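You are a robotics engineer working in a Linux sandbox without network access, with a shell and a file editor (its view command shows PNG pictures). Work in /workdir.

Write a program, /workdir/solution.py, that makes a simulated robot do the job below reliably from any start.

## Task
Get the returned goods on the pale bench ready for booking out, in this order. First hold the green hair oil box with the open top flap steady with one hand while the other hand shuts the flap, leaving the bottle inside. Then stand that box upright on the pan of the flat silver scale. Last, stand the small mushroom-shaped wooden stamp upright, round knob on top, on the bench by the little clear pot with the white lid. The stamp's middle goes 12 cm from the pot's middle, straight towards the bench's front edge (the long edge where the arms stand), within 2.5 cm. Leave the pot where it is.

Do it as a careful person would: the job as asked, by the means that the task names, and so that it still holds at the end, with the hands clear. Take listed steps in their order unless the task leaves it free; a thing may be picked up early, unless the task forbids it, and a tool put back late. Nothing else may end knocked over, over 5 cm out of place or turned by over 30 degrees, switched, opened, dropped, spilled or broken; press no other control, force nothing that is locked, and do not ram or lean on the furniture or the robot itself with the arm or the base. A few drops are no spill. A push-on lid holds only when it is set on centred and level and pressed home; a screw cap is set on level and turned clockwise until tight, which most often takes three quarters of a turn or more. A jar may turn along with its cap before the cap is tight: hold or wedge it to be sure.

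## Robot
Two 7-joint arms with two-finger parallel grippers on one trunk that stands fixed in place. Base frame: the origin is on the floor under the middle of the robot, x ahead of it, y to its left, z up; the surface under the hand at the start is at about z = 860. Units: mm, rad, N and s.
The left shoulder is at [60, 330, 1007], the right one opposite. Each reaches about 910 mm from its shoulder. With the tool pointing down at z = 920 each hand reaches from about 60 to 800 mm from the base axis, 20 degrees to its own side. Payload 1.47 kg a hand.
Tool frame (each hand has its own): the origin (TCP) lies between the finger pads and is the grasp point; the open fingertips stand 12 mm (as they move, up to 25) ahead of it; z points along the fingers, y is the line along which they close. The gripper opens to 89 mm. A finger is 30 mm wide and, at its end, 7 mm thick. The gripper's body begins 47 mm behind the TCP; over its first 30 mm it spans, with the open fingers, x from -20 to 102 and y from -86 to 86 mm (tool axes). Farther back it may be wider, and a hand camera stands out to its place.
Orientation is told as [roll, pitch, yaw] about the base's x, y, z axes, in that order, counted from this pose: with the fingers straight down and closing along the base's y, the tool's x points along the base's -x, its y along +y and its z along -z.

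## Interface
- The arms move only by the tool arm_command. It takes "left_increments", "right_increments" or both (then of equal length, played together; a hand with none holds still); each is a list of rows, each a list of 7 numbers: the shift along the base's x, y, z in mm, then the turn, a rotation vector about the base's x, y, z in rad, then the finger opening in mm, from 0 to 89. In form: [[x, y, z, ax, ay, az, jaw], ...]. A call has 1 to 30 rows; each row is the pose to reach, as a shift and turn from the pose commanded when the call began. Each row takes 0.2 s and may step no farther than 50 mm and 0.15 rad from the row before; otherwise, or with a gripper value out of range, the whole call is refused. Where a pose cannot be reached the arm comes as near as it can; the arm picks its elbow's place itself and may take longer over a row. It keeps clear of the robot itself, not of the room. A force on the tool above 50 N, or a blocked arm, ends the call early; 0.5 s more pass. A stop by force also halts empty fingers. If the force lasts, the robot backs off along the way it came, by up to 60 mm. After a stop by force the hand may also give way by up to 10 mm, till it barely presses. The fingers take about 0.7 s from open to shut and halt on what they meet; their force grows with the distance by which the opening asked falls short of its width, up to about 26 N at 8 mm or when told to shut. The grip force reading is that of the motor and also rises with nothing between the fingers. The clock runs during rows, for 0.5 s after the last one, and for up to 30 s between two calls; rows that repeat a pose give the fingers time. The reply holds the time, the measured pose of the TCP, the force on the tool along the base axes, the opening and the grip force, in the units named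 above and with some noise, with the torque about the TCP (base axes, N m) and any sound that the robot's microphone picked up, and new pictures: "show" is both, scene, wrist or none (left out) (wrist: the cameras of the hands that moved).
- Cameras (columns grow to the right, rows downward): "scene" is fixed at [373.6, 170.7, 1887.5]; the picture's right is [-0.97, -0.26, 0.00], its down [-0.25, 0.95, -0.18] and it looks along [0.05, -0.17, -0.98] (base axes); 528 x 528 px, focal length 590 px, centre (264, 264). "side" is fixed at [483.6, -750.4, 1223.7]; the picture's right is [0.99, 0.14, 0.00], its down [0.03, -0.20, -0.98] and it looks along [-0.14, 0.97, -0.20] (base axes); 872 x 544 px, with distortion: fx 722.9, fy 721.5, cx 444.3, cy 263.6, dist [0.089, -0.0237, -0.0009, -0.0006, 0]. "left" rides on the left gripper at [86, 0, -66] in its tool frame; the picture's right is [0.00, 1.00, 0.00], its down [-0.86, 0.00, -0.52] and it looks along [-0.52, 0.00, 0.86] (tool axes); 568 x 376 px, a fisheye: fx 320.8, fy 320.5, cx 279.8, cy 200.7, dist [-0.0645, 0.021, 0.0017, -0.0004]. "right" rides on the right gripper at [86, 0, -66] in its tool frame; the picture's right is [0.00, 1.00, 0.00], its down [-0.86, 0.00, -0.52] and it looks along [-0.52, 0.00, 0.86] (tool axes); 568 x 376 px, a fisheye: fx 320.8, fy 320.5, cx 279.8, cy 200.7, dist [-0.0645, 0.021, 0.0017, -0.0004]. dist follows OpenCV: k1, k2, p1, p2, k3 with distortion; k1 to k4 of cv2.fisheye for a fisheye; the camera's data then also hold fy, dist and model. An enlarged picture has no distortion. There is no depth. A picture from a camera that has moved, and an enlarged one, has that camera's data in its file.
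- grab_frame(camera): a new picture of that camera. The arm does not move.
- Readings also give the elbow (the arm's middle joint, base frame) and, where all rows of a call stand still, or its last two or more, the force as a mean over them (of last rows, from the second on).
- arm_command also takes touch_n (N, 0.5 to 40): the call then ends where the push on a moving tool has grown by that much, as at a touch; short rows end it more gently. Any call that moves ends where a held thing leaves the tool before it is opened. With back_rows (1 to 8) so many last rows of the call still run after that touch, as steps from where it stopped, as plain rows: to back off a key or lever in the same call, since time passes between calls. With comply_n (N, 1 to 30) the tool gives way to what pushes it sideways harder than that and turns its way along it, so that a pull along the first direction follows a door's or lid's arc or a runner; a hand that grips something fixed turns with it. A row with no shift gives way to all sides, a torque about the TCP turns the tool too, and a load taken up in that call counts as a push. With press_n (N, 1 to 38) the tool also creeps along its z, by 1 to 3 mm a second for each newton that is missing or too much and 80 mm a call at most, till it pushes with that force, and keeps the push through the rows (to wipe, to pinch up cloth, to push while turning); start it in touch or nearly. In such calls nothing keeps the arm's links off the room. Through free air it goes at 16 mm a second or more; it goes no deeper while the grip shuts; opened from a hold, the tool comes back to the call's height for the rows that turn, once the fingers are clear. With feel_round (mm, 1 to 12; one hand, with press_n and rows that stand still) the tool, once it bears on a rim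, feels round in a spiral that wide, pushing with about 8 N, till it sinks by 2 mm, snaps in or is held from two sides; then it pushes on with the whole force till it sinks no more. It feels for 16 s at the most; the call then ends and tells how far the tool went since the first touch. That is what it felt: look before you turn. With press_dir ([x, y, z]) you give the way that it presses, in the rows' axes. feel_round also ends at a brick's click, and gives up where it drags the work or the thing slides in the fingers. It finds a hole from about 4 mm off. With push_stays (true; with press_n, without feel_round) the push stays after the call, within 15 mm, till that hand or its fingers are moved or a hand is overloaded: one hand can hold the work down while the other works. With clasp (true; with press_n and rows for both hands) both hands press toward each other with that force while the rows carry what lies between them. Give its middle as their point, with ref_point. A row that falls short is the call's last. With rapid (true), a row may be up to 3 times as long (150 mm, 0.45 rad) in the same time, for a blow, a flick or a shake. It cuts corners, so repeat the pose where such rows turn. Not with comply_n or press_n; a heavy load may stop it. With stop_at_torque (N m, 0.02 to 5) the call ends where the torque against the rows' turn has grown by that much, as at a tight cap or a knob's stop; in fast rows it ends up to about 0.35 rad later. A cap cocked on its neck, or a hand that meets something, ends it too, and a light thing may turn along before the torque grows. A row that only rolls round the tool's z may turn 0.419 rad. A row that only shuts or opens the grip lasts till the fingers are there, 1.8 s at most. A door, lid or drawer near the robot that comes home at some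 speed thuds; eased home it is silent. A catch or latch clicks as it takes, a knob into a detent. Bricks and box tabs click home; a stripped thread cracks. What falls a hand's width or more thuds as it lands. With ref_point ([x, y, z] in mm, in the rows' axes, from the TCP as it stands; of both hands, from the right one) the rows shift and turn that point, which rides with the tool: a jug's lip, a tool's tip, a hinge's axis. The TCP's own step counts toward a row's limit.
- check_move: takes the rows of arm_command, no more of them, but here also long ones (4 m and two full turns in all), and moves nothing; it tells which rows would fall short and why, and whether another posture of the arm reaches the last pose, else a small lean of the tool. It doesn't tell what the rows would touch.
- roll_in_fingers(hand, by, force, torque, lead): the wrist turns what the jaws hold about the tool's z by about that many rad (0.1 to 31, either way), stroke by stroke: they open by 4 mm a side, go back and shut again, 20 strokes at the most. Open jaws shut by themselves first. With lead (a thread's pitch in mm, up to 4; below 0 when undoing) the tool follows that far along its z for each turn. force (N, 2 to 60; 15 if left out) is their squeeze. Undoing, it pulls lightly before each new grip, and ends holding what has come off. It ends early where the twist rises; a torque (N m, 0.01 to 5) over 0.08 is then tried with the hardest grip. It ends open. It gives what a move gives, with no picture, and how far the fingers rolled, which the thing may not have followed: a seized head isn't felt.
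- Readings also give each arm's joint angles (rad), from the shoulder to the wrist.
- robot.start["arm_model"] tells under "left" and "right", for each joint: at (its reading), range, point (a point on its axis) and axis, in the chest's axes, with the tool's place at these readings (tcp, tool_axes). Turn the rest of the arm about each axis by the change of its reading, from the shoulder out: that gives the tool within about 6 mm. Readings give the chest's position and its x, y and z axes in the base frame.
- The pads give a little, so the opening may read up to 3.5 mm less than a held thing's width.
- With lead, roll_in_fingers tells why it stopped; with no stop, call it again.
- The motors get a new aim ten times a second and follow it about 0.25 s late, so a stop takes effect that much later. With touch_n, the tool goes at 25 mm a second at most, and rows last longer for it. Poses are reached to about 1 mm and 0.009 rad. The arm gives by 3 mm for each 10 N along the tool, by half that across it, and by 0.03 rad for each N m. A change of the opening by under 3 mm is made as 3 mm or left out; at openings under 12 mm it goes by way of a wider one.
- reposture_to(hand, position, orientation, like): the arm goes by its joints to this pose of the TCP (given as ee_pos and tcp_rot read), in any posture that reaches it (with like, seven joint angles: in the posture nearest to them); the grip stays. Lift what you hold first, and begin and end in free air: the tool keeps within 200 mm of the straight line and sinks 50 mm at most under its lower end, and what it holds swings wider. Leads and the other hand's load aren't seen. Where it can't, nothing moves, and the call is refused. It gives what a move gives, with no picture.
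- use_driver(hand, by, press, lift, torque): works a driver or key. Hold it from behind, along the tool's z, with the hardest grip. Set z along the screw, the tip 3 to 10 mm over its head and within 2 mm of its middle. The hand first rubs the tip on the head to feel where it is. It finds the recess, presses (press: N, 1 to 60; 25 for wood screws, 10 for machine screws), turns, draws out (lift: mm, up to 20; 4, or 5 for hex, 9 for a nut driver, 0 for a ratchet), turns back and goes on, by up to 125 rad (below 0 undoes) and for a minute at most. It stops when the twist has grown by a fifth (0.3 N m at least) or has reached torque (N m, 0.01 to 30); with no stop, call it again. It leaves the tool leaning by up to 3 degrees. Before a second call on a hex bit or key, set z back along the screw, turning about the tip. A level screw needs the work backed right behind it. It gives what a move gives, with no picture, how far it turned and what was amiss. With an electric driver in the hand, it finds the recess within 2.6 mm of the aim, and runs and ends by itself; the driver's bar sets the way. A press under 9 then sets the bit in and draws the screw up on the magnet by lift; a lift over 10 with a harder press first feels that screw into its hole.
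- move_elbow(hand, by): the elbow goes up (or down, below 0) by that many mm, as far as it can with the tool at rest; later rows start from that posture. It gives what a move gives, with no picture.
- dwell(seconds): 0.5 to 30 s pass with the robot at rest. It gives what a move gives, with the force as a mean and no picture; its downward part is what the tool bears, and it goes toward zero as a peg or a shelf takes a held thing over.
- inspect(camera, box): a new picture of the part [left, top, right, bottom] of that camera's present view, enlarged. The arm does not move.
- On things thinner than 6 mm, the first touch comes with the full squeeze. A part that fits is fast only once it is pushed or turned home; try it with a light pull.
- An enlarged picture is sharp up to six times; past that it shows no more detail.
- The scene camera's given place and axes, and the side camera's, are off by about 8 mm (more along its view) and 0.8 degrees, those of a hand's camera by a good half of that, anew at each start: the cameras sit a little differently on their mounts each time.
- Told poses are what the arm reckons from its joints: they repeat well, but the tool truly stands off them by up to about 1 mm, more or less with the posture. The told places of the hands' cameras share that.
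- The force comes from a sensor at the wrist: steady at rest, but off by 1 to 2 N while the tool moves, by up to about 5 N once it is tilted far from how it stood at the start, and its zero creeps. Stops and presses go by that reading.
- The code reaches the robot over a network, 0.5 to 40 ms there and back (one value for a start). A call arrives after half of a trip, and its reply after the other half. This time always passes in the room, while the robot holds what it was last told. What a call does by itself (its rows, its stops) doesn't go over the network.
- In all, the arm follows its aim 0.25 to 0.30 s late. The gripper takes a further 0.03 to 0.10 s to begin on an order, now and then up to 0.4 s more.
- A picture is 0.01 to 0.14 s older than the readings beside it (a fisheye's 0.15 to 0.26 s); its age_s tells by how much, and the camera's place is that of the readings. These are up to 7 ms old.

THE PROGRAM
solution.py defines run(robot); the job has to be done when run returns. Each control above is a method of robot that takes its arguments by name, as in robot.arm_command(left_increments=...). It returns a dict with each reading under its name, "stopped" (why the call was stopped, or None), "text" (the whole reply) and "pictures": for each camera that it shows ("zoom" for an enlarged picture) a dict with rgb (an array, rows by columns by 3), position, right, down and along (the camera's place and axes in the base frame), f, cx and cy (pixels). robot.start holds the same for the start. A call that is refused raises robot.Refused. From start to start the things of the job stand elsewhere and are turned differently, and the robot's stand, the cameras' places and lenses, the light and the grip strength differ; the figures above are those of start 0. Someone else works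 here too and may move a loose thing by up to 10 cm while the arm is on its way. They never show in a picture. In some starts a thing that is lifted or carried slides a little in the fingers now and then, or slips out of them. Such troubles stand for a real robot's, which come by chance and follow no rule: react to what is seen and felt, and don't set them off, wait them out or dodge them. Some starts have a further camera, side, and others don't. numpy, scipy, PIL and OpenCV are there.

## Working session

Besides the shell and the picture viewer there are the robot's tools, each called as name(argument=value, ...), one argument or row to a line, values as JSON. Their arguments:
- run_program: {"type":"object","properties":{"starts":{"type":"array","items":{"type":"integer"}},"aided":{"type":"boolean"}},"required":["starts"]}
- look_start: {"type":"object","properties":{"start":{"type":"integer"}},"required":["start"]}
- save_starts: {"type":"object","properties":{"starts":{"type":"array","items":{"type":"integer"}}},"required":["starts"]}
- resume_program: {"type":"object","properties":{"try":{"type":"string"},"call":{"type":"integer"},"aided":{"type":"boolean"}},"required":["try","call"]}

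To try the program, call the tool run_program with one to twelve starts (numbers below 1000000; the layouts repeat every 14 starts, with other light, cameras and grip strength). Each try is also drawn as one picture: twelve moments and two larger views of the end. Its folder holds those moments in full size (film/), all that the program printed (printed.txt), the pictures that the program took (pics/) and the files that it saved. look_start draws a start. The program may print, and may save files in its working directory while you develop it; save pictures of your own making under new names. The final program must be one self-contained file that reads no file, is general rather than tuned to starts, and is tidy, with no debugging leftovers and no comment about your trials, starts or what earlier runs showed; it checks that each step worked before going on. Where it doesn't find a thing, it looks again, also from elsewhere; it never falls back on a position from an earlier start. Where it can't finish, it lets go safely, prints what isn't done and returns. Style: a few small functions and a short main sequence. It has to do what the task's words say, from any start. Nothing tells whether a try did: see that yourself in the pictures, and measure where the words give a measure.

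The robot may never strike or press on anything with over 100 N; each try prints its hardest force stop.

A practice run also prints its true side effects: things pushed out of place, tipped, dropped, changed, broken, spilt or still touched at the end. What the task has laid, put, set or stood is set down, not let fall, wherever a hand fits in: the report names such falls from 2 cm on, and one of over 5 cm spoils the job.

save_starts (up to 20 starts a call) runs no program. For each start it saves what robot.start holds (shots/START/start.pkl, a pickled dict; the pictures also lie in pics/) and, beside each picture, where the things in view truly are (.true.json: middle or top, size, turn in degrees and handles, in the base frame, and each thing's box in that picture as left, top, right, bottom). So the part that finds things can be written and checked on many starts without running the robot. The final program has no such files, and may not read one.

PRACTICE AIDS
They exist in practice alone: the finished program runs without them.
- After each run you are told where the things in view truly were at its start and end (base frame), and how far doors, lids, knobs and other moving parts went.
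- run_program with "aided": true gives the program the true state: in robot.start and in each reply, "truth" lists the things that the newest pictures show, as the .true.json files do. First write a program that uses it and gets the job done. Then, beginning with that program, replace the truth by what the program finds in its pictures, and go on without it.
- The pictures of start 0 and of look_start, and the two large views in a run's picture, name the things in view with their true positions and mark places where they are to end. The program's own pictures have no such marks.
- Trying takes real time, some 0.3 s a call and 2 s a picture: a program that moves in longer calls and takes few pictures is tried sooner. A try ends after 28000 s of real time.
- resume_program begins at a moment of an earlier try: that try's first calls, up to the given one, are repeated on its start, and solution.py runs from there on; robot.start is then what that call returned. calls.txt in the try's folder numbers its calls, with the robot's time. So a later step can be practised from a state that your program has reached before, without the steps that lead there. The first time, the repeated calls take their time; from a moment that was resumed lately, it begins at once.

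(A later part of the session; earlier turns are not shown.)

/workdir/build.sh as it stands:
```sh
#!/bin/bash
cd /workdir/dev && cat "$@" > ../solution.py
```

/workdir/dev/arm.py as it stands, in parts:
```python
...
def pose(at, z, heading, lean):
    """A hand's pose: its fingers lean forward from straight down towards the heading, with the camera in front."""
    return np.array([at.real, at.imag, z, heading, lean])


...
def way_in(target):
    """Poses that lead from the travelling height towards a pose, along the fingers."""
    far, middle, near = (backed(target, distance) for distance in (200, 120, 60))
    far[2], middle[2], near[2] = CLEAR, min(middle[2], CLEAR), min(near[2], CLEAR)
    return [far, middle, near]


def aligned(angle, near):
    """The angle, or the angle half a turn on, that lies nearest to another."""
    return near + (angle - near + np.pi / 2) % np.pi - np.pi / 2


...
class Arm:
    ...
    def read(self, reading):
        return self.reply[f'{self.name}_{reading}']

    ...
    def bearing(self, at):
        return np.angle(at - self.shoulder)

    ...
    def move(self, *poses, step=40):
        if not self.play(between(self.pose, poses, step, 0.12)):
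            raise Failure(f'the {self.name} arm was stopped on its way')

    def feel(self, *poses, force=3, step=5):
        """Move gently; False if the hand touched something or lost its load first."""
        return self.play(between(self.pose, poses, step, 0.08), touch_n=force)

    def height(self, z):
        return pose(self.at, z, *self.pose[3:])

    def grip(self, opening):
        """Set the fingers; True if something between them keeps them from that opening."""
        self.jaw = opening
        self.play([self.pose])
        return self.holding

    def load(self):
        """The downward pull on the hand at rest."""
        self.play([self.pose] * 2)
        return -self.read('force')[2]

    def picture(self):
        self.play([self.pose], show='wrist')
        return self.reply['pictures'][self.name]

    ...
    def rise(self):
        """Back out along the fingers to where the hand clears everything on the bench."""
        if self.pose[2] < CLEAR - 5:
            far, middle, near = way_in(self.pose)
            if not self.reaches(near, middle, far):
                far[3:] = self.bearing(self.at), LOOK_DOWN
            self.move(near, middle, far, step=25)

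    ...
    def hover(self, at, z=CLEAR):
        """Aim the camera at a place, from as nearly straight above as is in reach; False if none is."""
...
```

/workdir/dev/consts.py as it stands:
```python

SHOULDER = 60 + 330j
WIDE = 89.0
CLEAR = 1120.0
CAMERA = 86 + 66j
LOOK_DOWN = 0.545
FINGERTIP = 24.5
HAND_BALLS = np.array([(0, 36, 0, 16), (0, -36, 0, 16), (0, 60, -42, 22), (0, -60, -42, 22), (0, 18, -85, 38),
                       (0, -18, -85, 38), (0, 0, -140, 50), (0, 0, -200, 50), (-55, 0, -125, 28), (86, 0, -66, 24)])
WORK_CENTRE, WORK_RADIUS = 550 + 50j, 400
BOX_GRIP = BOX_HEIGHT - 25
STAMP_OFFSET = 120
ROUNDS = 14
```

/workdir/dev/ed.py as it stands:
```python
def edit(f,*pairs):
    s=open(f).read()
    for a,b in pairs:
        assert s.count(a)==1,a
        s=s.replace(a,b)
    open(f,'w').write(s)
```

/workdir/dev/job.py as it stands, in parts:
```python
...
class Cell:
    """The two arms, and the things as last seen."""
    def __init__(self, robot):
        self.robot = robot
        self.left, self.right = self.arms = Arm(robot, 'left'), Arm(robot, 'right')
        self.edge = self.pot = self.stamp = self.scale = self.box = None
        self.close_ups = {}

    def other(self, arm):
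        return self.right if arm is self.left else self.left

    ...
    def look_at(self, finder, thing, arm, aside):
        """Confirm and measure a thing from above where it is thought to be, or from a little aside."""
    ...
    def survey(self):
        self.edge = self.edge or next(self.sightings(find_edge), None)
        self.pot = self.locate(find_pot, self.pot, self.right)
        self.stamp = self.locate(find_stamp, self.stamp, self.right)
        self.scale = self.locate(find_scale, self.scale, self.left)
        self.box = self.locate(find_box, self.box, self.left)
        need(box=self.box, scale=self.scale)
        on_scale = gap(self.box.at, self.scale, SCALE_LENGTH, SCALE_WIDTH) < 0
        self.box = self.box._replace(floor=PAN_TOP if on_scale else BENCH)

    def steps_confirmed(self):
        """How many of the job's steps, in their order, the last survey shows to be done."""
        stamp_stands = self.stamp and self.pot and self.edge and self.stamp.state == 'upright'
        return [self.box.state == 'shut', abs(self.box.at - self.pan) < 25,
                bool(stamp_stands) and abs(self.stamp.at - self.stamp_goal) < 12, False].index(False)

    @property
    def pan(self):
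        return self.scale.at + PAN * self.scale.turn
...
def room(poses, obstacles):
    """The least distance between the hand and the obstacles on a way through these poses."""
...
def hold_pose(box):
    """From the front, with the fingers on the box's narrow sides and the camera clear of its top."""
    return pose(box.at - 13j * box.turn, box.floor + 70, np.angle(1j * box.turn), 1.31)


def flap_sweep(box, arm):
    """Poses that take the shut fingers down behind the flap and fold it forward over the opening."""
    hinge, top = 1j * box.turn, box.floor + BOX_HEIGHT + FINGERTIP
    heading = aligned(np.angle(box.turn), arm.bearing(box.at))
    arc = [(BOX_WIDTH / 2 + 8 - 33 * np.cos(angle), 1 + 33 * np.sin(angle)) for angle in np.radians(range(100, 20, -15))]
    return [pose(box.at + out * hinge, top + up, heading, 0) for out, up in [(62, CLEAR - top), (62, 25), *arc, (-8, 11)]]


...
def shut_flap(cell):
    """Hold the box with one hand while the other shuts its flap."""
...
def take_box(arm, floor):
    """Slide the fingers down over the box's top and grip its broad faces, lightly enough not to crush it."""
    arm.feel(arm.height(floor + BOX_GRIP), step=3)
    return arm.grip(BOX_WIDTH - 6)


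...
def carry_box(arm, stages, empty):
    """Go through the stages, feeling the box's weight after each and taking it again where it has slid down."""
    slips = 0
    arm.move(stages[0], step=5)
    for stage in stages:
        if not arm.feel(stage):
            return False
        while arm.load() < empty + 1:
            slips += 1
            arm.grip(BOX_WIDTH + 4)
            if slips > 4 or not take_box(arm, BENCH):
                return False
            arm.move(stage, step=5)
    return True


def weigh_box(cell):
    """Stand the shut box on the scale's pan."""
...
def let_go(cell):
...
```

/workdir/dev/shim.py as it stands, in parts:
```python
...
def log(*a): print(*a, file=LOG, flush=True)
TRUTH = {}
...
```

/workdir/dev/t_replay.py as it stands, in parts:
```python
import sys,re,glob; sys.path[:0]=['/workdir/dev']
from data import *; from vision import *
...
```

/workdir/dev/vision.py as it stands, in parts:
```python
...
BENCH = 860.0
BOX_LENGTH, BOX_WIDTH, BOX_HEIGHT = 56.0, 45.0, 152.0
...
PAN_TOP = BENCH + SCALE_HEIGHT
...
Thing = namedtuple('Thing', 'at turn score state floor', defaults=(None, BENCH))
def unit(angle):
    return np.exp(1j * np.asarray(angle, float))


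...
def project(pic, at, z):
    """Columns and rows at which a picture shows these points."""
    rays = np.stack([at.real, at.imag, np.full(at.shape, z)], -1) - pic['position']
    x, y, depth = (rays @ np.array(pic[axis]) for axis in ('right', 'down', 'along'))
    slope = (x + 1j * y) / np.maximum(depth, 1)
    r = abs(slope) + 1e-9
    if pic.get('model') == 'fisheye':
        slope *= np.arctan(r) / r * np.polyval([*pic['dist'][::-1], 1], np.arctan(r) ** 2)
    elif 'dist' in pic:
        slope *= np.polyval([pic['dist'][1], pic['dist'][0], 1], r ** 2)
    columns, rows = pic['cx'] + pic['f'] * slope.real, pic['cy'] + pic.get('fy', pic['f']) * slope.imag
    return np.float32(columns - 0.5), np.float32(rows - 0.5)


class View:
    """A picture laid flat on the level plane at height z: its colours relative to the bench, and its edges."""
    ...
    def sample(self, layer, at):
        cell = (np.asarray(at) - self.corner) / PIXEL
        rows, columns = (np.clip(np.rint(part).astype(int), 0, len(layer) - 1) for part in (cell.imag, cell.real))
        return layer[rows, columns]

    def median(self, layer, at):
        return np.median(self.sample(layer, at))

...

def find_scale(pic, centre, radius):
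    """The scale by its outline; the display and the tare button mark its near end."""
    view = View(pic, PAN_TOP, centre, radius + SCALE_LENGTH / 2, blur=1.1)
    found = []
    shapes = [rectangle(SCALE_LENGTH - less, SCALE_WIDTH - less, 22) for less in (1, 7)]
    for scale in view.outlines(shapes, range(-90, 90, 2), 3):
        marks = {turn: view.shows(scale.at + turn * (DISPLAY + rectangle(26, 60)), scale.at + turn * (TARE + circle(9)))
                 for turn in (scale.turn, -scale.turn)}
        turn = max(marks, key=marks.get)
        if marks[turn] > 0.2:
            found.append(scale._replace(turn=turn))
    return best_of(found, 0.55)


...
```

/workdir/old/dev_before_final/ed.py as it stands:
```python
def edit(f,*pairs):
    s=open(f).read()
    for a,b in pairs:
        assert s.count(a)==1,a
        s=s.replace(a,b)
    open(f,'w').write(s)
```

```bash
cd /workdir && grep RES runs/031_*/log.txt | sed 's/np.complex128//'
```

```text
RES broad 44.0 slide 18 flap -0.0 -0.0 44.0 44.8 44.4 tilt 0
RES narrow 55.0 slide 18 flap -0.0 -0.0 54.0 55.5 55.1 tilt 0
RES broad 44.4 slide 18 flap -0.0 0.0 44.0 45.1 44.4 tilt 0
RES narrow 55.4 slide 18 flap -0.0 0.0 54.0 56.2 56.2 tilt 0
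RES broad 44.8 slide 18 flap -0.0 -0.0 43.3 44.4 44.4 tilt 0
RES narrow 55.8 slide 18 flap -0.0 0.0 54.0 56.2 55.5 tilt 0
RES broad 45.2 slide 18 flap -0.0 0.0 43.3 45.5 44.4 tilt 0
RES narrow 56.2 slide 18 flap -0.0 0.0 54.0 55.9 55.1 tilt 0
RES broad 45.6 slide 17 flap -0.0 0.0 42.9 45.1 44.4 tilt 0
RES narrow 56.6 slide 18 flap -0.0 -0.0 54.0 56.2 55.5 tilt 0
RES broad 44.0 slide 19 flap 0.0 0.0 43.3 44.4 44.4 tilt 0
RES narrow 55.0 slide 18 flap -0.0 0.0 54.0 57.0 57.0 tilt 0
RES broad 44.4 slide 18 flap -0.0 -0.0 43.3 44.4 44.4 tilt 0
RES narrow 55.4 slide 18 flap -0.0 0.0 54.0 55.1 55.1 tilt 0
RES broad 44.8 slide 18 flap -0.0 0.0 42.9 45.1 44.4 tilt 0
RES narrow 55.8 slide 18 flap -0.0 -0.0 54.0 55.9 55.1 tilt 0
RES broad 45.2 slide 18 flap -0.0 0.0 43.3 45.1 44.4 tilt 0
RES narrow 56.2 slide 18 flap -0.0 0.0 54.0 57.0 57.0 tilt 0
RES broad 45.6 slide 18 flap -0.0 -0.0 42.9 45.1 44.4 tilt 0
RES narrow 56.6 slide 18 flap -0.0 -0.0 54.0 55.9 55.1 tilt 0
```

```bash
cd /workdir && cat > dev/exp4.py <<'E'


# dev experiment: pictures of a flap that is ajar
def tb(): return TRUTH['returned hair oil box']
def flap(): return TRUTH['hair oil box flap']['now']
def side_look(cell, data):
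    arm = cell.left
    box = cell.look_at(find_box, cell.box, arm, 0)
    seen = box
    box = box or cell.box
    for far in (100, 130):
        side = -unit(aligned(np.angle(box.turn), arm.bearing(box.at)))
        ok = arm.hover(box.at + far * side)
        data.append(dict(pic=arm.picture(), seen=seen and tuple(seen), flap=flap(), truth=dict(tb()), far=far, ok=ok))
    log('RES', flap(), seen)
def run(robot):
    cell = Cell(robot); cell.survey(); data = []
    box, arm = cell.box, cell.left
    for up in (26, 17, 11, 7.5, 5, 3):
        sweep = flap_sweep(box, arm)
        arm.jaw = 0
        if up == 26:
            arm.move(sweep[0]); arm.feel(*sweep[1:-2], force=7); arm.rise(); side_look(cell, data); continue
        arm.move(pose(complex(*sweep[-1][:2]), CLEAR, *sweep[-1][3:]))
        arm.feel(sweep[-1] + pose(0j, up - 11, 0, 0), force=3, step=3); arm.rise()
        side_look(cell, data)
    shut_flap(cell); let_go(cell); side_look(cell, data)
    cell.box = cell.box._replace(state='shut'); weigh_box(cell); side_look(cell, data)
    pickle.dump(data, open('ajar.pkl', 'wb'))
E
./build.sh vision.py consts.py arm.py job.py shim.py exp4.py
```

```text
(no output)
```

run_program(
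  starts=[208,237,241],
  aided=true,
)

```text
start 208: the program ran to its end; ended at 241 s after 174 calls; force stops 0; side effects: none; picture: runs/032_start208/film.png
truly, at the start (base frame, mm): returned hair oil box middle [460.0, 100.0, 936.0], turned 0.0 degrees; hair oil box flap middle [460.0, 126.0, 1037.0], turned to 100.0 degrees (shut 0.0, open 160.0); check scale pan top [648.0, 250.0, 878.0], turned -90.0 degrees; rubber stamp middle [715.0, 109.0, 899.0], turned -90.0 degrees; bench front strip top [420.0, -50.0, 860.0], turned -90.0 degrees; hair oil flask middle [460.0, 100.0, 933.0], turned 0.0 degrees; check scale tare button middle [544.0, 195.0, 879.0], slid to -0.0 (shut 0.0, open 2.0)
truly, at the end (base frame, mm): returned hair oil box middle [650.0, 244.0, 954.0], turned -29.0 degrees; hair oil box flap middle [649.0, 243.0, 1036.0], turned to 13.3 degrees (shut 0.0, open 160.0); check scale pan top [648.0, 250.0, 878.0], turned -90.0 degrees; rubber stamp middle [715.0, 109.0, 899.0], turned -90.0 degrees; bench front strip top [420.0, -50.0, 860.0], turned -90.0 degrees; hair oil flask middle [649.0, 243.0, 951.0], turned -28.0 degrees; check scale tare button middle [544.0, 195.0, 879.0], slid to -0.0 (shut 0.0, open 2.0); check scale middle [630.0, 250.0, 869.0], turned -90.0 degrees; old yellow offer ticket middle [630.0, 420.0, 860.0], turned -102.0 degrees; return slip card middle [490.0, 500.0, 860.0], turned -90.0 degrees; green print key middle [815.0, 308.0, 933.0], slid to -0.0 (shut 0.0, open 4.0); ticket station power switch middle [814.0, 363.0, 932.0], turned to 8.0 degrees (shut -8.0, open 8.0); sample pot lid middle [600.0, -190.0, 897.0], turned -90.0 degrees; ticket roll lid middle [889.0, 331.0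, 970.0], turned to -0.0 degrees (shut 0.0, open 105.0); sample pot middle [600.0, -190.0, 880.0], turned -90.0 degrees; price ticket station middle [872.0, 391.0, 955.0], turned -90.0 degrees
truly, parts that move: hair oil box flap turns from 0 (shut) to 160 (open) degrees: 100 at the start, 4.4 to 100 on the way, 13.3 at the end; check scale tare button slides from 0 (shut) to 2 (open) mm: -0 at the start, -0 to -0 on the way, -0 at the end; copper brown shampoo bottle pump slides from 0 (shut) to 8 (open) mm: -0 at the start, -0 to -0 on the way, -0 at the end; slate blue tester bottle pump slides from 0 (shut) to 8 (open) mm: -0 at the start, -0 to -0 on the way, -0 at the end; green print key slides from 0 (shut) to 4 (open) mm: -0 at the start, -0 to -0 on the way, -0 at the end; ticket roll lid turns from 0 (shut) to 105 (open) degrees: -0 at the start, -0 to -0 on the way, -0 at the end; ticket station power switch turns from -8 (shut) to 8 (open) degrees: 8 at the start, 8 to 8 on the way, 8 at the end
shut_! weigh

start 237: the program ran to its end; ended at 232 s after 174 calls; force stops 0; side effects: none; picture: runs/032_start237/film.png
truly, at the start (base frame, mm): returned hair oil box middle [410.0, 100.0, 936.0], turned 0.0 degrees; hair oil box flap middle [410.0, 126.0, 1037.0], turned to 100.0 degrees (shut 0.0, open 160.0); check scale pan top [598.0, 250.0, 878.0], turned -90.0 degrees; rubber stamp middle [614.0, 86.0, 899.0], turned -90.0 degrees; bench front strip top [370.0, -50.0, 860.0], turned -90.0 degrees; hair oil flask middle [410.0, 100.0, 933.0], turned 0.0 degrees; check scale tare button middle [494.0, 195.0, 879.0], slid to -0.0 (shut 0.0, open 2.0); sample pot lid middle [550.0, -190.0, 897.0], turned -90.0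 degrees; sample pot middle [550.0, -190.0, 880.0], turned -90.0 degrees; check scale middle [580.0, 250.0, 869.0], turned -90.0 degrees
truly, at the end (base frame, mm): returned hair oil box middle [599.0, 244.0, 954.0], turned -29.0 degrees; hair oil box flap middle [598.0, 242.0, 1030.0], turned to -0.0 degrees (shut 0.0, open 160.0); check scale pan top [598.0, 250.0, 878.0], turned -90.0 degrees; rubber stamp middle [614.0, 86.0, 899.0], turned -90.0 degrees; bench front strip top [370.0, -50.0, 860.0], turned -90.0 degrees; check scale tare button middle [494.0, 195.0, 879.0], slid to -0.0 (shut 0.0, open 2.0); check scale middle [580.0, 250.0, 869.0], turned -90.0 degrees; old yellow offer ticket middle [580.0, 420.0, 860.0], turned -102.0 degrees; return slip card middle [440.0, 500.0, 860.0], turned -90.0 degrees; green print key middle [765.0, 308.0, 933.0], slid to -0.0 (shut 0.0, open 4.0); ticket station power switch middle [764.0, 363.0, 932.0], turned to 8.0 degrees (shut -8.0, open 8.0); sample pot lid middle [550.0, -190.0, 897.0], turned -90.0 degrees; sample pot middle [550.0, -190.0, 880.0], turned -90.0 degrees; ticket roll lid middle [839.0, 331.0, 970.0], turned to -0.0 degrees (shut 0.0, open 105.0); price ticket station middle [822.0, 391.0, 955.0], turned -90.0 degrees
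truly, parts that move: hair oil box flap turns from 0 (shut) to 160 (open) degrees: 100 at the start, -0 to 100 on the way, -0 at the end; check scale tare button slides from 0 (shut) to 2 (open) mm: -0 at the start, -0 to -0 on the way, -0 at the end; copper brown shampoo bottle pump slides from 0 (shut) to 8 (open) mm: -0 at the start, -0 to -0 on the way, -0 at the end; slate blue tester bottle pump slides from 0 (shut) to 8 (open) mm: -0 at the start, -0 to -0 on the way, -0 at the end; green print key slides from 0 (shut) to 4 (open) mm: -0 at the start, -0 to -0 on the way, -0 at the end; ticket station power switch turns from -8 (shut) to 8 (open) degrees: 8 at the start, 8 to 8 on the way, 8 at the end; ticket roll lid turns from 0 (shut) to 105 (open) degrees: -0 at the start, -0 to -0 on the way, -0 at the end
shut_! weigh

start 241: the program ran to its end; ended at 239 s after 174 calls; force stops 0; side effects: none; picture: runs/032_start241/film.png
truly, at the start (base frame, mm): returned hair oil box middle [410.0, 100.0, 936.0], turned 0.0 degrees; hair oil box flap middle [410.0, 126.0, 1037.0], turned to 100.0 degrees (shut 0.0, open 160.0); check scale pan top [598.0, 250.0, 878.0], turned -90.0 degrees; rubber stamp middle [614.0, 77.0, 899.0], turned -90.0 degrees; bench front strip top [370.0, -50.0, 860.0], turned -90.0 degrees; hair oil flask middle [410.0, 100.0, 933.0], turned 0.0 degrees; sample pot lid middle [550.0, -190.0, 897.0], turned -90.0 degrees; sample pot middle [550.0, -190.0, 880.0], turned -90.0 degrees; check scale tare button middle [494.0, 195.0, 879.0], slid to -0.0 (shut 0.0, open 2.0); check scale middle [580.0, 250.0, 869.0], turned -90.0 degrees
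truly, at the end (base frame, mm): returned hair oil box middle [598.0, 254.0, 954.0], turned -30.0 degrees; hair oil box flap middle [597.0, 253.0, 1035.0], turned to 12.3 degrees (shut 0.0, open 160.0); check scale pan top [598.0, 250.0, 878.0], turned -90.0 degrees; rubber stamp middle [614.0, 77.0, 899.0], turned -90.0 degrees; bench front strip top [370.0, -50.0, 860.0], turned -90.0 degrees; hair oil flask middle [599.0, 256.0, 951.0], turned -31.0 degrees; check scale tare button middle [494.0, 195.0, 879.0], slid to -0.0 (shut 0.0, open 2.0); check scale middle [580.0, 250.0, 869.0], turned -90.0 degrees; old yellow offer ticket middle [580.0, 420.0, 860.0], turned -102.0 degrees; return slip card middle [440.0, 500.0, 860.0], turned -90.0 degrees; green print key middle [765.0, 308.0, 933.0], slid to -0.0 (shut 0.0, open 4.0); ticket station power switch middle [764.0, 363.0, 932.0], turned to 8.0 degrees (shut -8.0, open 8.0); sample pot lid middle [550.0, -190.0, 897.0], turned -90.0 degrees; sample pot middle [550.0, -190.0, 880.0], turned -90.0 degrees; ticket roll lid middle [839.0, 331.0, 970.0], turned to -0.0 degrees (shut 0.0, open 105.0); price ticket station middle [821.0, 391.0, 955.0], turned -90.0 degrees
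truly, parts that move: hair oil box flap turns from 0 (shut) to 160 (open) degrees: 100 at the start, 6.2 to 100 on the way, 12.3 at the end; check scale tare button slides from 0 (shut) to 2 (open) mm: -0 at the start, -0 to -0 on the way, -0 at the end; copper brown shampoo bottle pump slides from 0 (shut) to 8 (open) mm: -0 at the start, -0 to -0 on the way, -0 at the end; slate blue tester bottle pump slides from 0 (shut) to 8 (open) mm: -0 at the start, -0 to -0 on the way, -0 at the end; green print key slides from 0 (shut) to 4 (open) mm: -0 at the start, -0 to -0 on the way, -0 at the end; ticket station power switch turns from -8 (shut) to 8 (open) degrees: 8 at the start, 8 to 8 on the way, 8 at the end; ticket roll lid turns from 0 (shut) to 105 (open) degrees: -0 at the start, -0 to -0 on the way, -0 at the end
shut_! weigh
```

```bash
cd /workdir && grep RES runs/032_*/log.txt | sed 's/np.complex128//g; s/np.float64//g' | cut -c1-200
```

```text
runs/032_start208/log.txt:RES 38.5 Thing(at=(460+96j), turn=(-1-0j), score=(0.6989762783050537), state='shut', floor=860.0)
runs/032_start208/log.txt:RES 19.6 Thing(at=(460+96j), turn=(1+0j), score=(0.7134671211242676), state='shut', floor=860.0)
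runs/032_start208/log.txt:RES 13.5 Thing(at=(460+96j), turn=(-1-0j), score=(0.711422860622406), state='shut', floor=860.0)
runs/032_start208/log.txt:RES 12.1 Thing(at=(460+96j), turn=(-1-0j), score=(0.7128878831863403), state='shut', floor=860.0)
runs/032_start208/log.txt:RES 13.1 Thing(at=(460+96j), turn=(1+0j), score=(0.7285570502281189), state='shut', floor=860.0)
runs/032_start208/log.txt:RES 13.7 Thing(at=(460+96j), turn=(-1-0j), score=(0.7149472832679749), state='shut', floor=860.0)
runs/032_start208/log.txt:RES 13.7 Thing(at=(460+96j), turn=(1+0j), score=(0.7247018814086914), state='shut', floor=860.0)
runs/032_start208/log.txt:RES 13.3 Thing(at=(652+240j), turn=(0.8910065241883679-0.45399049973954675j), score=(0.7534963488578796), state='shut', floor=860.0)
runs/032_start237/log.txt:RES 36.4 Thing(at=(408+94j), turn=(1+0j), score=(0.6693757772445679), state='shut', floor=860.0)
runs/032_start237/log.txt:RES 20.4 Thing(at=(408+96j), turn=(1+0j), score=(0.7876155972480774), state='shut', floor=860.0)
runs/032_start237/log.txt:RES 14.0 Thing(at=(408+94j), turn=(1+0j), score=(0.7423582077026367), state='shut', floor=860.0)
runs/032_start237/log.txt:RES 12.2 Thing(at=(408+94j), turn=(1+0j), score=(0.7468331456184387), state='shut', floor=860.0)
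runs/032_start237/log.txt:RES 13.4 Thing(at=(408+94j), turn=(1+0j), score=(0.7467194199562073), state='shut', floor=860.0)
runs/032_start237/log.txt:RES -0.0 Thing(at=(408+94j), turn=(1+0j), score=(0.7514957189559937), state='shut', floor=860.0)
runs/032_start237/log.txt:RES -0.0 Thing(at=(408+94j), turn=(-1-0j), score=(0.7426086664199829), state='shut', floor=860.0)
runs/032_start237/log.txt:RES -0.0 Thing(at=(600+238j), turn=(0.8660254037844387-0.49999999999999994j), score=(0.7096132040023804), state='shut', floor=878.0)
runs/032_start241/log.txt:RES 50.1 Thing(at=(412+106j), turn=(1+0j), score=(0.6164885759353638), state='open', floor=860.0)
runs/032_start241/log.txt:RES 28.8 Thing(at=(412+104j), turn=(-1-0j), score=(0.6534432768821716), state='shut', floor=860.0)
runs/032_start241/log.txt:RES 20.2 Thing(at=(412+106j), turn=(-1-0j), score=(0.7703346014022827), state='shut', floor=860.0)
runs/032_start241/log.txt:RES 13.0 Thing(at=(412+106j), turn=(1+0j), score=(0.7538011074066162), state='shut', floor=860.0)
runs/032_start241/log.txt:RES 12.7 Thing(at=(412+106j), turn=(-1-0j), score=(0.7571325898170471), state='shut', floor=860.0)
runs/032_start241/log.txt:RES 12.8 Thing(at=(412+106j), turn=(1+0j), score=(0.7550193667411804), state='shut', floor=860.0)
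runs/032_start241/log.txt:RES 12.8 Thing(at=(412+106j), turn=(-1-0j), score=(0.76019686460495), state='shut', floor=860.0)
runs/032_start241/log.txt:RES 12.3 Thing(at=(596+260j), turn=(-0.8660254037844387+0.49999999999999994j), score=(0.7806904911994934), state='shut', floor=878.0)
```

```bash
cd /workdir && cat > dev/t_ajar.py <<'E'
import pickle,glob,sys,numpy as np,cv2
sys.path.insert(0,'/workdir/dev')
from vision import *
rows=[]
for f in sorted(glob.glob('/workdir/runs/*/ajar.pkl')):
    data=pickle.load(open(f,'rb')); row=[]
    for d in data:
        if d['far']!=int(sys.argv[1]): continue
        t=d['truth']; z=t['centre'][2]+76
        c,r=project(d['pic'],np.array([complex(*t['centre'][:2])]),z)
        c,r=int(c[0]),int(r[0])
        im=np.pad(d['pic']['rgb'],((100,100),(100,100),(0,0)))[r+100-70:r+100+90,c+100-80:c+100+80]
        im=cv2.resize(im,None,fx=1.4,fy=1.4,interpolation=cv2.INTER_CUBIC).copy()
        cv2.putText(im,'%.0f'%d['flap'],(5,20),0,0.6,(255,0,0),2)
        row.append(im)
    rows.append(np.hstack(row))
cv2.imwrite('/workdir/v/ajar.png',np.vstack(rows)[...,::-1])
E
python3 dev/t_ajar.py 130
```

```text
(no output)
```

View /workdir/v/ajar.png

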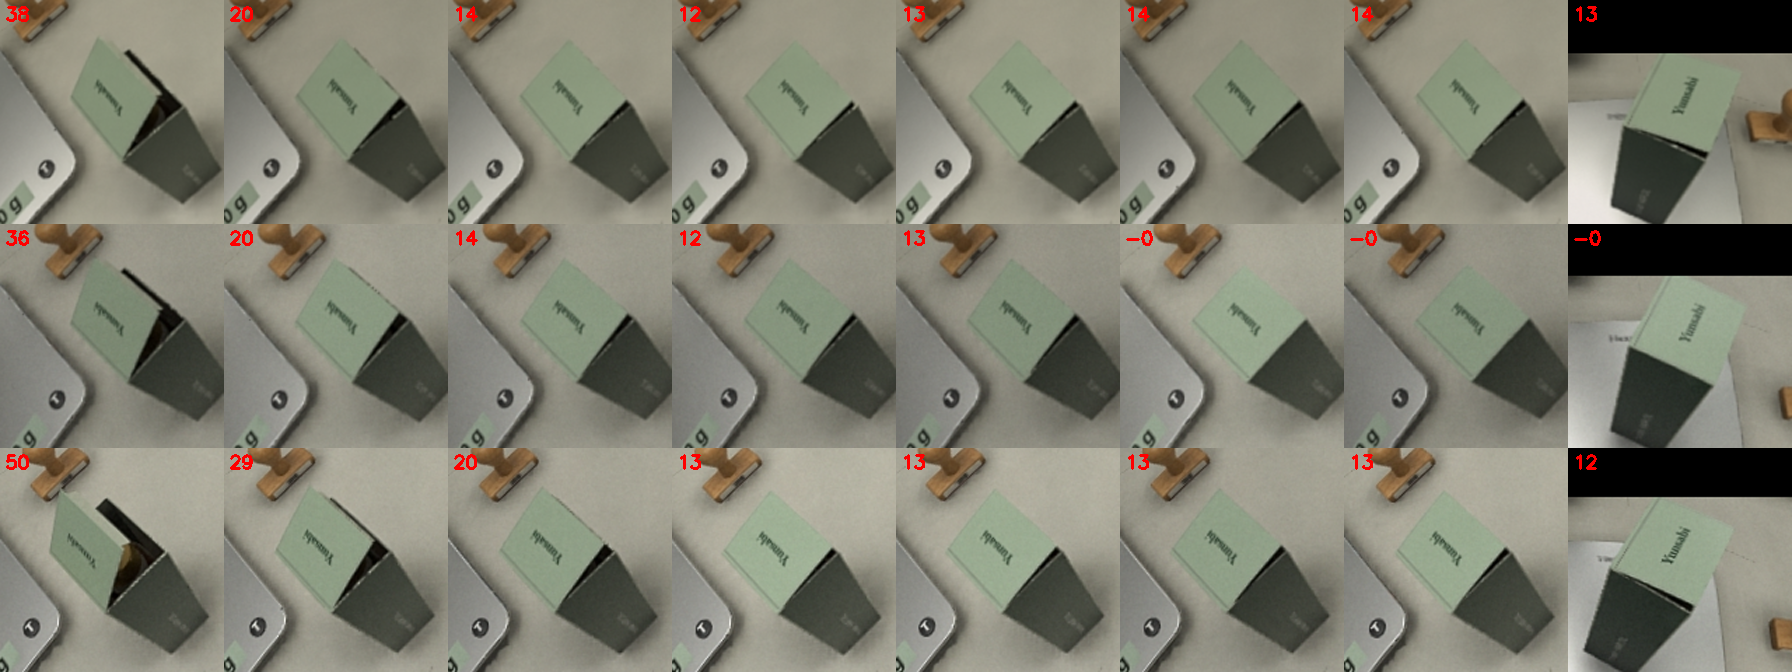

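```bash
cd /workdir && cat > dev/t_ajar2.py <<'E'
import pickle,glob,sys,numpy as np,cv2
sys.path.insert(0,'/workdir/dev')
from vision import *
def strip(pic,box):
    out=box.turn*np.sign(((complex(*pic['position'][:2])-box.at)/box.turn).real)
    places=box.at+out*(BOX_LENGTH/2+np.arange(-16,20,0.5)+1j*np.arange(-24,24.1,0.5)[:,None])
    return cv2.remap(pic['rgb'],*project(pic,places,box.floor+BOX_HEIGHT),cv2.INTER_LINEAR)
rows=[]
for f in sorted(glob.glob('/workdir/runs/*/ajar.pkl')):
    data=pickle.load(open(f,'rb'))
    for far in (100,130):
      row=[]
      for d in data:
        if d['far']!=far: continue
        box=Thing(*d['seen'])._replace(floor=d['truth']['centre'][2]-76)
        s=strip(d['pic'],box)
        g=np.log(s.mean(2)+15).astype(np.float32)
        side=np.median(g[20:-20,-16:])
        b=cv2.blur(g,(3,12))
        print(f[-12:-9],far,'%5.1f'%d['flap'],'side %.0f'%(np.exp(side)-15),np.round([b[r,:-16].min()-side for r in (16,24,48,72,80)],2))
        im=cv2.resize((np.clip(s/255.,0,1)**0.6*255).astype(np.uint8),None,fx=2,fy=1.6).copy()
        cv2.putText(im,'%.0f'%d['flap'],(5,20),0,0.6,(255,0,0),2)
        row.append(im)
      rows.append(np.hstack(row))
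cv2.imwrite('/workdir/v/ajar.png',np.vstack(rows)[...,::-1])
E
python3 dev/t_ajar2.py
```

```text
208 100  38.5 side 80 [-0.11 -0.51 -0.91 -1.41 -1.36]
208 100  19.6 side 74 [-0.11 -0.1  -0.39 -1.18 -1.33]
208 100  13.5 side 82 [-0.09 -0.09 -0.17 -0.44 -0.51]
208 100  12.1 side 72 [-0.09 -0.1  -0.09 -0.39 -0.48]
208 100  13.1 side 77 [-0.1  -0.09 -0.21 -0.31 -0.54]
208 100  13.7 side 77 [-0.11 -0.09 -0.09 -0.45 -0.58]
208 100  13.7 side 77 [-0.15 -0.11 -0.12 -0.59 -0.72]
208 100  13.3 side 58 [-0.09 -0.11 -0.11 -0.46 -0.52]
208 130  38.5 side 61 [-0.1  -0.76 -1.24 -1.04 -1.08]
208 130  19.6 side 56 [-0.08 -0.11 -0.89 -1.26 -1.29]
208 130  13.5 side 58 [-0.1  -0.14 -0.19 -0.86 -1.01]
208 130  12.1 side 58 [-0.08 -0.09 -0.09 -0.7  -0.8 ]
208 130  13.1 side 60 [-0.09 -0.11 -0.1  -0.77 -0.95]
208 130  13.7 side 55 [-0.12 -0.1  -0.34 -0.92 -1.13]
208 130  13.7 side 58 [-0.09 -0.11 -0.26 -1.05 -1.12]
208 130  13.3 side 44 [-0.05 -0.04 -0.25 -0.91 -0.86]
237 100  36.4 side 73 [-0.12 -0.5  -0.8  -1.62 -1.31]
237 100  20.4 side 75 [-0.11 -0.22 -0.44 -1.34 -1.39]
237 100  14.0 side 71 [-0.12 -0.12 -0.17 -0.64 -0.87]
237 100  12.2 side 72 [-0.15 -0.16 -0.11 -0.46 -0.61]
237 100  13.4 side 70 [-0.18 -0.16 -0.17 -0.72 -0.74]
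237 100  -0.0 side 73 [-0.12 -0.11 -0.15 -0.15 -0.14]
237 100  -0.0 side 75 [-0.15 -0.11 -0.12 -0.12 -0.16]
237 100  -0.0 side 53 [-0.11 -0.12 -0.11 -0.13 -0.14]
237 130  36.4 side 52 [-0.28 -0.84 -1.11 -1.   -0.92]
237 130  20.4 side 55 [-0.09 -0.09 -0.84 -1.07 -1.25]
237 130  14.0 side 54 [-0.1  -0.1  -0.29 -1.1  -1.06]
237 130  12.2 side 53 [-0.12 -0.09 -0.12 -0.76 -1.02]
237 130  13.4 side 51 [-0.13 -0.11 -0.35 -1.02 -1.11]
237 130  -0.0 side 59 [-0.12 -0.13 -0.12 -0.1  -0.1 ]
237 130  -0.0 side 50 [-0.12 -0.15 -0.08 -0.13 -0.13]
237 130  -0.0 side 42 [-0.07 -0.08 -0.08 -0.05 -0.09]
241 100  50.1 side 74 [-0.19 -1.01 -1.31 -1.24 -1.17]
241 100  28.8 side 75 [-0.31 -0.35 -0.79 -1.45 -1.27]
241 100  20.2 side 75 [-0.11 -0.14 -0.45 -1.29 -1.38]
241 100  13.0 side 73 [-0.12 -0.12 -0.13 -0.54 -0.75]
241 100  12.7 side 74 [-0.2  -0.19 -0.14 -0.71 -0.79]
241 100  12.8 side 76 [-0.13 -0.15 -0.15 -0.46 -0.72]
241 100  12.8 side 77 [-0.11 -0.14 -0.16 -0.57 -0.64]
241 100  12.3 side 53 [-0.08 -0.11 -0.11 -0.61 -0.7 ]
241 130  50.1 side 63 [-0.44 -1.16 -1.16 -0.81 -0.9 ]
241 130  28.8 side 62 [-0.13 -0.56 -1.23 -1.14 -1.04]
241 130  20.2 side 59 [-0.11 -0.11 -0.93 -1.08 -1.2 ]
241 130  13.0 side 65 [-0.13 -0.11 -0.32 -0.94 -1.06]
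241 130  12.7 side 64 [-0.14 -0.12 -0.31 -0.99 -1.05]
241 130  12.8 side 58 [-0.15 -0.11 -0.49 -1.02 -1.13]
241 130  12.8 side 63 [-0.1  -0.12 -0.17 -1.07 -1.2 ]
241 130  12.3 side 43 [-0.05 -0.06 -0.08 -0.89 -1.04]
```

View /workdir/v/ajar.png

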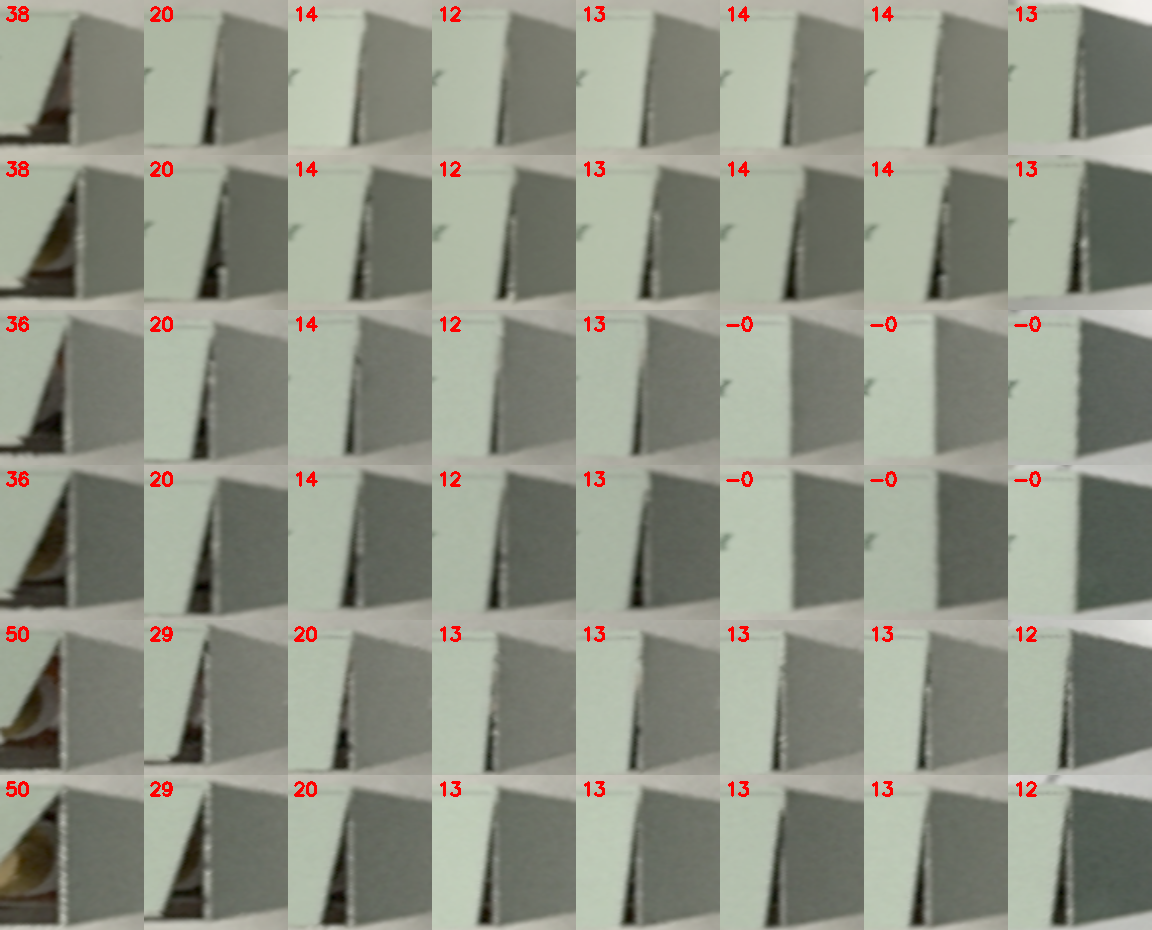

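```bash
cd /workdir/dev && python3 - <<'E'
from ed import edit
edit('vision.py',
('''def find_scale(pic, centre, radius):
''','''def flap_gap(pic, box):
    """From beyond a narrow side, how much darker a wedge under the flap makes the side -1j * box.turn than the other."""
    view = View(pic, box.floor + BOX_HEIGHT, box.at, BOX_LENGTH)
    along = np.sign(((view.eye - box.at) / box.turn).real) * (BOX_LENGTH / 2 + np.arange(-12, 9))
    across = 1j * np.arange(12, 19)[:, None]
    darkest = [view.sample(view.light, box.at + box.turn * (along + side * across)).min(axis=1) for side in (1, -1)]
    return np.mean(darkest[0] - darkest[1])


def find_scale(pic, centre, radius):
'''))
E
cat > t_ajar3.py <<'E'
import pickle,glob,sys,numpy as np,cv2
sys.path.insert(0,'/workdir/dev')
from vision import *
for f in sorted(glob.glob('/workdir/runs/*/ajar.pkl')):
    for d in pickle.load(open(f,'rb')):
        if d['far']!=130: continue
        box=Thing(*d['seen'])._replace(floor=d['truth']['centre'][2]-76)
        if box.turn.real<0: box=box._replace(turn=-box.turn)
        print(f[-12:-9],'%5.1f'%d['flap'],np.round([flap_gap(d['pic'],box._replace(at=box.at+o)) for o in (0,4j,-4j,4,-4)],2))
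E
python3 t_ajar3.py; cd ..; ./build.sh vision.py consts.py arm.py job.py; python3 - <<'E'
from solution import *
LAY = {0: 254-65j, 1: 165+16j, 2: 273-92j, 3: 204-23j, 4: 215-29j, 5: 269-1j, 6: 204-53j, 7: 182, 8: 252-71j, 9: 310+108j, 10: 293-43j, 11: 296-94j, 12: 255+9j, 13: 204-14j}
for k,o in LAY.items():
    out=[]
    for t in (-10,-20,-30,-45,-60):
        box=Thing(188+150j,unit(np.radians(t)),1,'shut',PAN_TOP); h=hold_pose(box)
        out.append(round(room(way_in(h)+[h],[(Thing(complex(o),1,1),30,30,937)])))
    print(k,out)
E
```

```text
208  38.5 [ 0.76  1.19 -0.25  0.93  0.76]
208  19.6 [1.12 1.26 0.61 1.32 1.12]
208  13.5 [0.59 0.73 0.31 0.91 0.59]
208  12.1 [0.57 0.72 0.17 0.98 0.57]
208  13.1 [0.48 0.7  0.19 0.79 0.48]
208  13.7 [0.78 0.91 0.6  1.42 0.78]
208  13.7 [0.9  1.01 0.5  1.34 0.9 ]
208  13.3 [ 0.51  0.5  -0.17  0.54  0.29]
237  36.4 [ 0.56  0.93 -0.38  0.56  0.55]
237  20.4 [1.01 1.17 0.79 1.01 1.01]
237  14.0 [0.73 0.81 0.17 0.73 0.73]
237  12.2 [0.6  0.49 0.34 0.6  0.6 ]
237  13.4 [0.58 0.59 0.24 0.58 0.58]
237  -0.0 [-0.03  0.04 -0.25 -0.03 -0.03]
237  -0.0 [-0.01  0.08 -0.25 -0.01 -0.01]
237  -0.0 [ 0.03  0.12 -0.03  0.05  0.04]
241  50.1 [-0.07  0.84 -0.43 -0.05 -0.07]
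241  28.8 [0.79 1.04 0.04 0.79 0.79]
241  20.2 [0.94 1.22 0.87 0.94 0.94]
241  13.0 [0.64 0.9  0.66 0.64 0.64]
241  12.7 [0.54 0.85 0.57 0.54 0.54]
241  12.8 [0.63 0.98 0.55 0.63 0.63]
241  12.8 [0.8  1.14 0.74 0.8  0.8 ]
241  12.3 [0.7  0.68 0.7  0.59 0.64]
0 [39, 54, 74, 101, 118]
1 [-28, -15, 2, 12, 18]
2 [61, 79, 102, 133, 151]
3 [1, 21, 25, 42, 60]
4 [13, 25, 32, 52, 70]
5 [26, 38, 50, 64, 81]
6 [6, 31, 38, 63, 86]
7 [-23, 2, 13, 20, 33]
8 [41, 56, 76, 104, 123]
9 [40, 52, 65, 75, 85]
10 [55, 73, 91, 110, 125]
11 [75, 97, 121, 149, 165]
12 [18, 24, 34, 47, 64]
13 [-1, 17, 22, 36, 53]
```

```bash
cd /workdir/dev && python3 - <<'E'
from ed import edit
import re
s=open('vision.py').read()
a=s.index('def flap_gap'); b=s.index('def find_scale')
s=s[:a]+'''def find_ajar(pic, box):
    """From beyond a narrow side, a dark wedge under a flap that is not home; gives the box, with its hinge found."""
    out = box.turn * np.sign(((complex(*pic['position'][:2]) - box.at) / box.turn).real)
    across = np.linspace(-19, 19, 77)[:, None]
    places = box.at + out * (BOX_LENGTH / 2 + np.linspace(-12, 18, 61) + 1j * across)
    light = np.log(np.float32(pic['rgb']).mean(axis=2) + 15)
    strip = cv2.remap(light, *project(pic, places, box.floor + BOX_HEIGHT), cv2.INTER_LINEAR)
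    dark = cv2.blur(strip, (3, 9))[:, :-16] < np.median(strip[12:-12, -16:]) - 0.45
    return box._replace(turn=out if np.sum(dark * across) < 0 else -out) if dark.sum() > 12 else None


'''+s[b:]
open('vision.py','w').write(s)
edit('job.py',
('''        self.close_ups = {}
''','''        self.flap_home, self.close_ups = False, {}
'''),
('''        self.box = self.box._replace(floor=PAN_TOP if on_scale else BENCH)
''','''        self.box = self.box._replace(floor=PAN_TOP if on_scale else BENCH)
        self.flap_home = self.box.state == 'shut' and self.flap_lies_flat()

    def flap_lies_flat(self):
        """From above, a flap that has sprung up a little looks shut; look under it from the side."""
        self.left.hover(self.box.at - 130 * unit(aligned(np.angle(self.box.turn), self.left.bearing(self.box.at))))
        ajar = find_ajar(self.left.picture(), self.box)
        self.box = ajar or self.box
        return not ajar
'''),
("return [self.box.state == 'shut', abs(","return [self.flap_home, abs("),
('''    """Go through the stages, feeling the box's weight after each and taking it again where it has slid down."""
    slips = 0
    arm.move(stages[0], step=5)
    for stage in stages:
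        if not arm.feel(stage):
            return False
        while arm.load() < empty + 1:
            slips += 1
            arm.grip(BOX_WIDTH + 4)
            if slips > 4 or not take_box(arm, BENCH):
                return False
            arm.move(stage, step=5)
    return True
''','''    """Go through the stages, feeling the box's weight after each; False if it has slid down to the bench.

    By or on the scale, where it might not stand by itself, it is kept between the fingers and taken again.
    """
    slips = 0
    arm.move(stages[0], step=5)
    for stage in stages:
        while not arm.feel(stage) or arm.load() < empty + 1:
            slips += 1
            if slips > 4 or not arm.holding or stage[2] < PAN_TOP + BOX_GRIP:
                return False
            arm.grip(BOX_WIDTH + 4)
            if not take_box(arm, BENCH):
                return False
            arm.move(arm.height(stage[2]), step=5)
    return True
'''))
E
cat > t_ajar3.py <<'E'
import pickle,glob,sys,numpy as np,cv2,json,re
sys.path.insert(0,'/workdir/dev')
from vision import *
for f in sorted(glob.glob('/workdir/runs/*/ajar.pkl')):
    for d in pickle.load(open(f,'rb')):
        if d['far']!=130: continue
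        box=Thing(*d['seen'])._replace(floor=d['truth']['centre'][2]-76)
        r=[find_ajar(d['pic'],box._replace(at=box.at+o)) for o in (0,5j,-5j,5,-5)]
        print(f[-12:-9],'%5.1f'%d['flap'],[x and round(np.degrees(np.angle(x.turn))) for x in r])
E
python3 t_ajar3.py; cat t_replay.py
```

```text
208  38.5 [0, 0, 0, 0, 0]
208  19.6 [0, 0, 0, 0, 0]
208  13.5 [0, 0, 0, 0, 0]
208  12.1 [0, 0, 0, 0, 0]
208  13.1 [0, 0, 0, 0, 0]
208  13.7 [0, 0, 0, 0, 0]
208  13.7 [0, 0, 0, 0, 0]
208  13.3 [-27, -27, -27, -27, -27]
237  36.4 [0, 0, 0, 0, 0]
237  20.4 [0, 0, 0, 0, 0]
237  14.0 [0, 0, 0, 0, 0]
237  12.2 [0, 0, 0, 0, 0]
237  13.4 [0, 0, 0, 0, 0]
237  -0.0 [None, None, None, None, None]
237  -0.0 [None, None, None, None, None]
237  -0.0 [None, None, None, None, None]
241  50.1 [0, 0, 0, 0, 0]
241  28.8 [0, 0, 0, 0, 0]
241  20.2 [0, 0, 0, 0, 0]
241  13.0 [0, 0, 0, 0, 0]
241  12.7 [0, 0, 0, 0, 0]
241  12.8 [0, 0, 0, 0, 0]
241  12.8 [0, 0, 0, 0, 0]
241  12.3 [-30, -30, -30, -30, -30]
import sys,re,glob; sys.path[:0]=['/workdir/dev']
from data import *; from vision import *
from multiprocessing import Pool
cv2.setNumThreads(1)
name=sys.argv[1]; fn=globals()[name]
def one(d):
    out=[]
    pics={}
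    for f in sorted(glob.glob(d+'/pics/*_left.json')+glob.glob(d+'/pics/*_right.json')): pics.setdefault(tuple(np.round(json.load(open(f))['position'])),[]).append(f[:-5]+'.png')
    for l in open(d+'/log.txt'):
        l=re.sub(r'np\.float64\((.*?)\)',r'\1',l)
        m=re.search(name+r" r (\d+) cam \[(.*?)\] \('(.*?)', (\S+), (\S+), (\S+), (\S+), (\S+)\)",l)
        if not m or m[1]=='400': continue
        k=tuple(map(float,m[2].split(',')))
        if not pics.get(k): continue
        f=pics[k].pop(0); at=complex(int(m[4]),int(m[5]))
        t=fn(load(f),at,int(m[1]),**({'floors':[float(m[8])]} if m[1]=='50' and name=='find_box' else {}))
        out.append((t.score if t else 0,float(m[3]),f[-26:].replace('/pics/',' '),int(k[2]),m[7],t and t.state,t and round(abs(t.at-at))))
    return out
if __name__=='__main__':
    R=sorted(sum(Pool(2).map(one,sys.argv[2:]),[]))
    print(len(R))
    for r in R[:10]: print('%.2f'%r[0],*r[1:])
    print('changed:',[r[2:] for r in R if r[4].strip("'")!=str(r[5]) or (r[6] or 0)>4])
```

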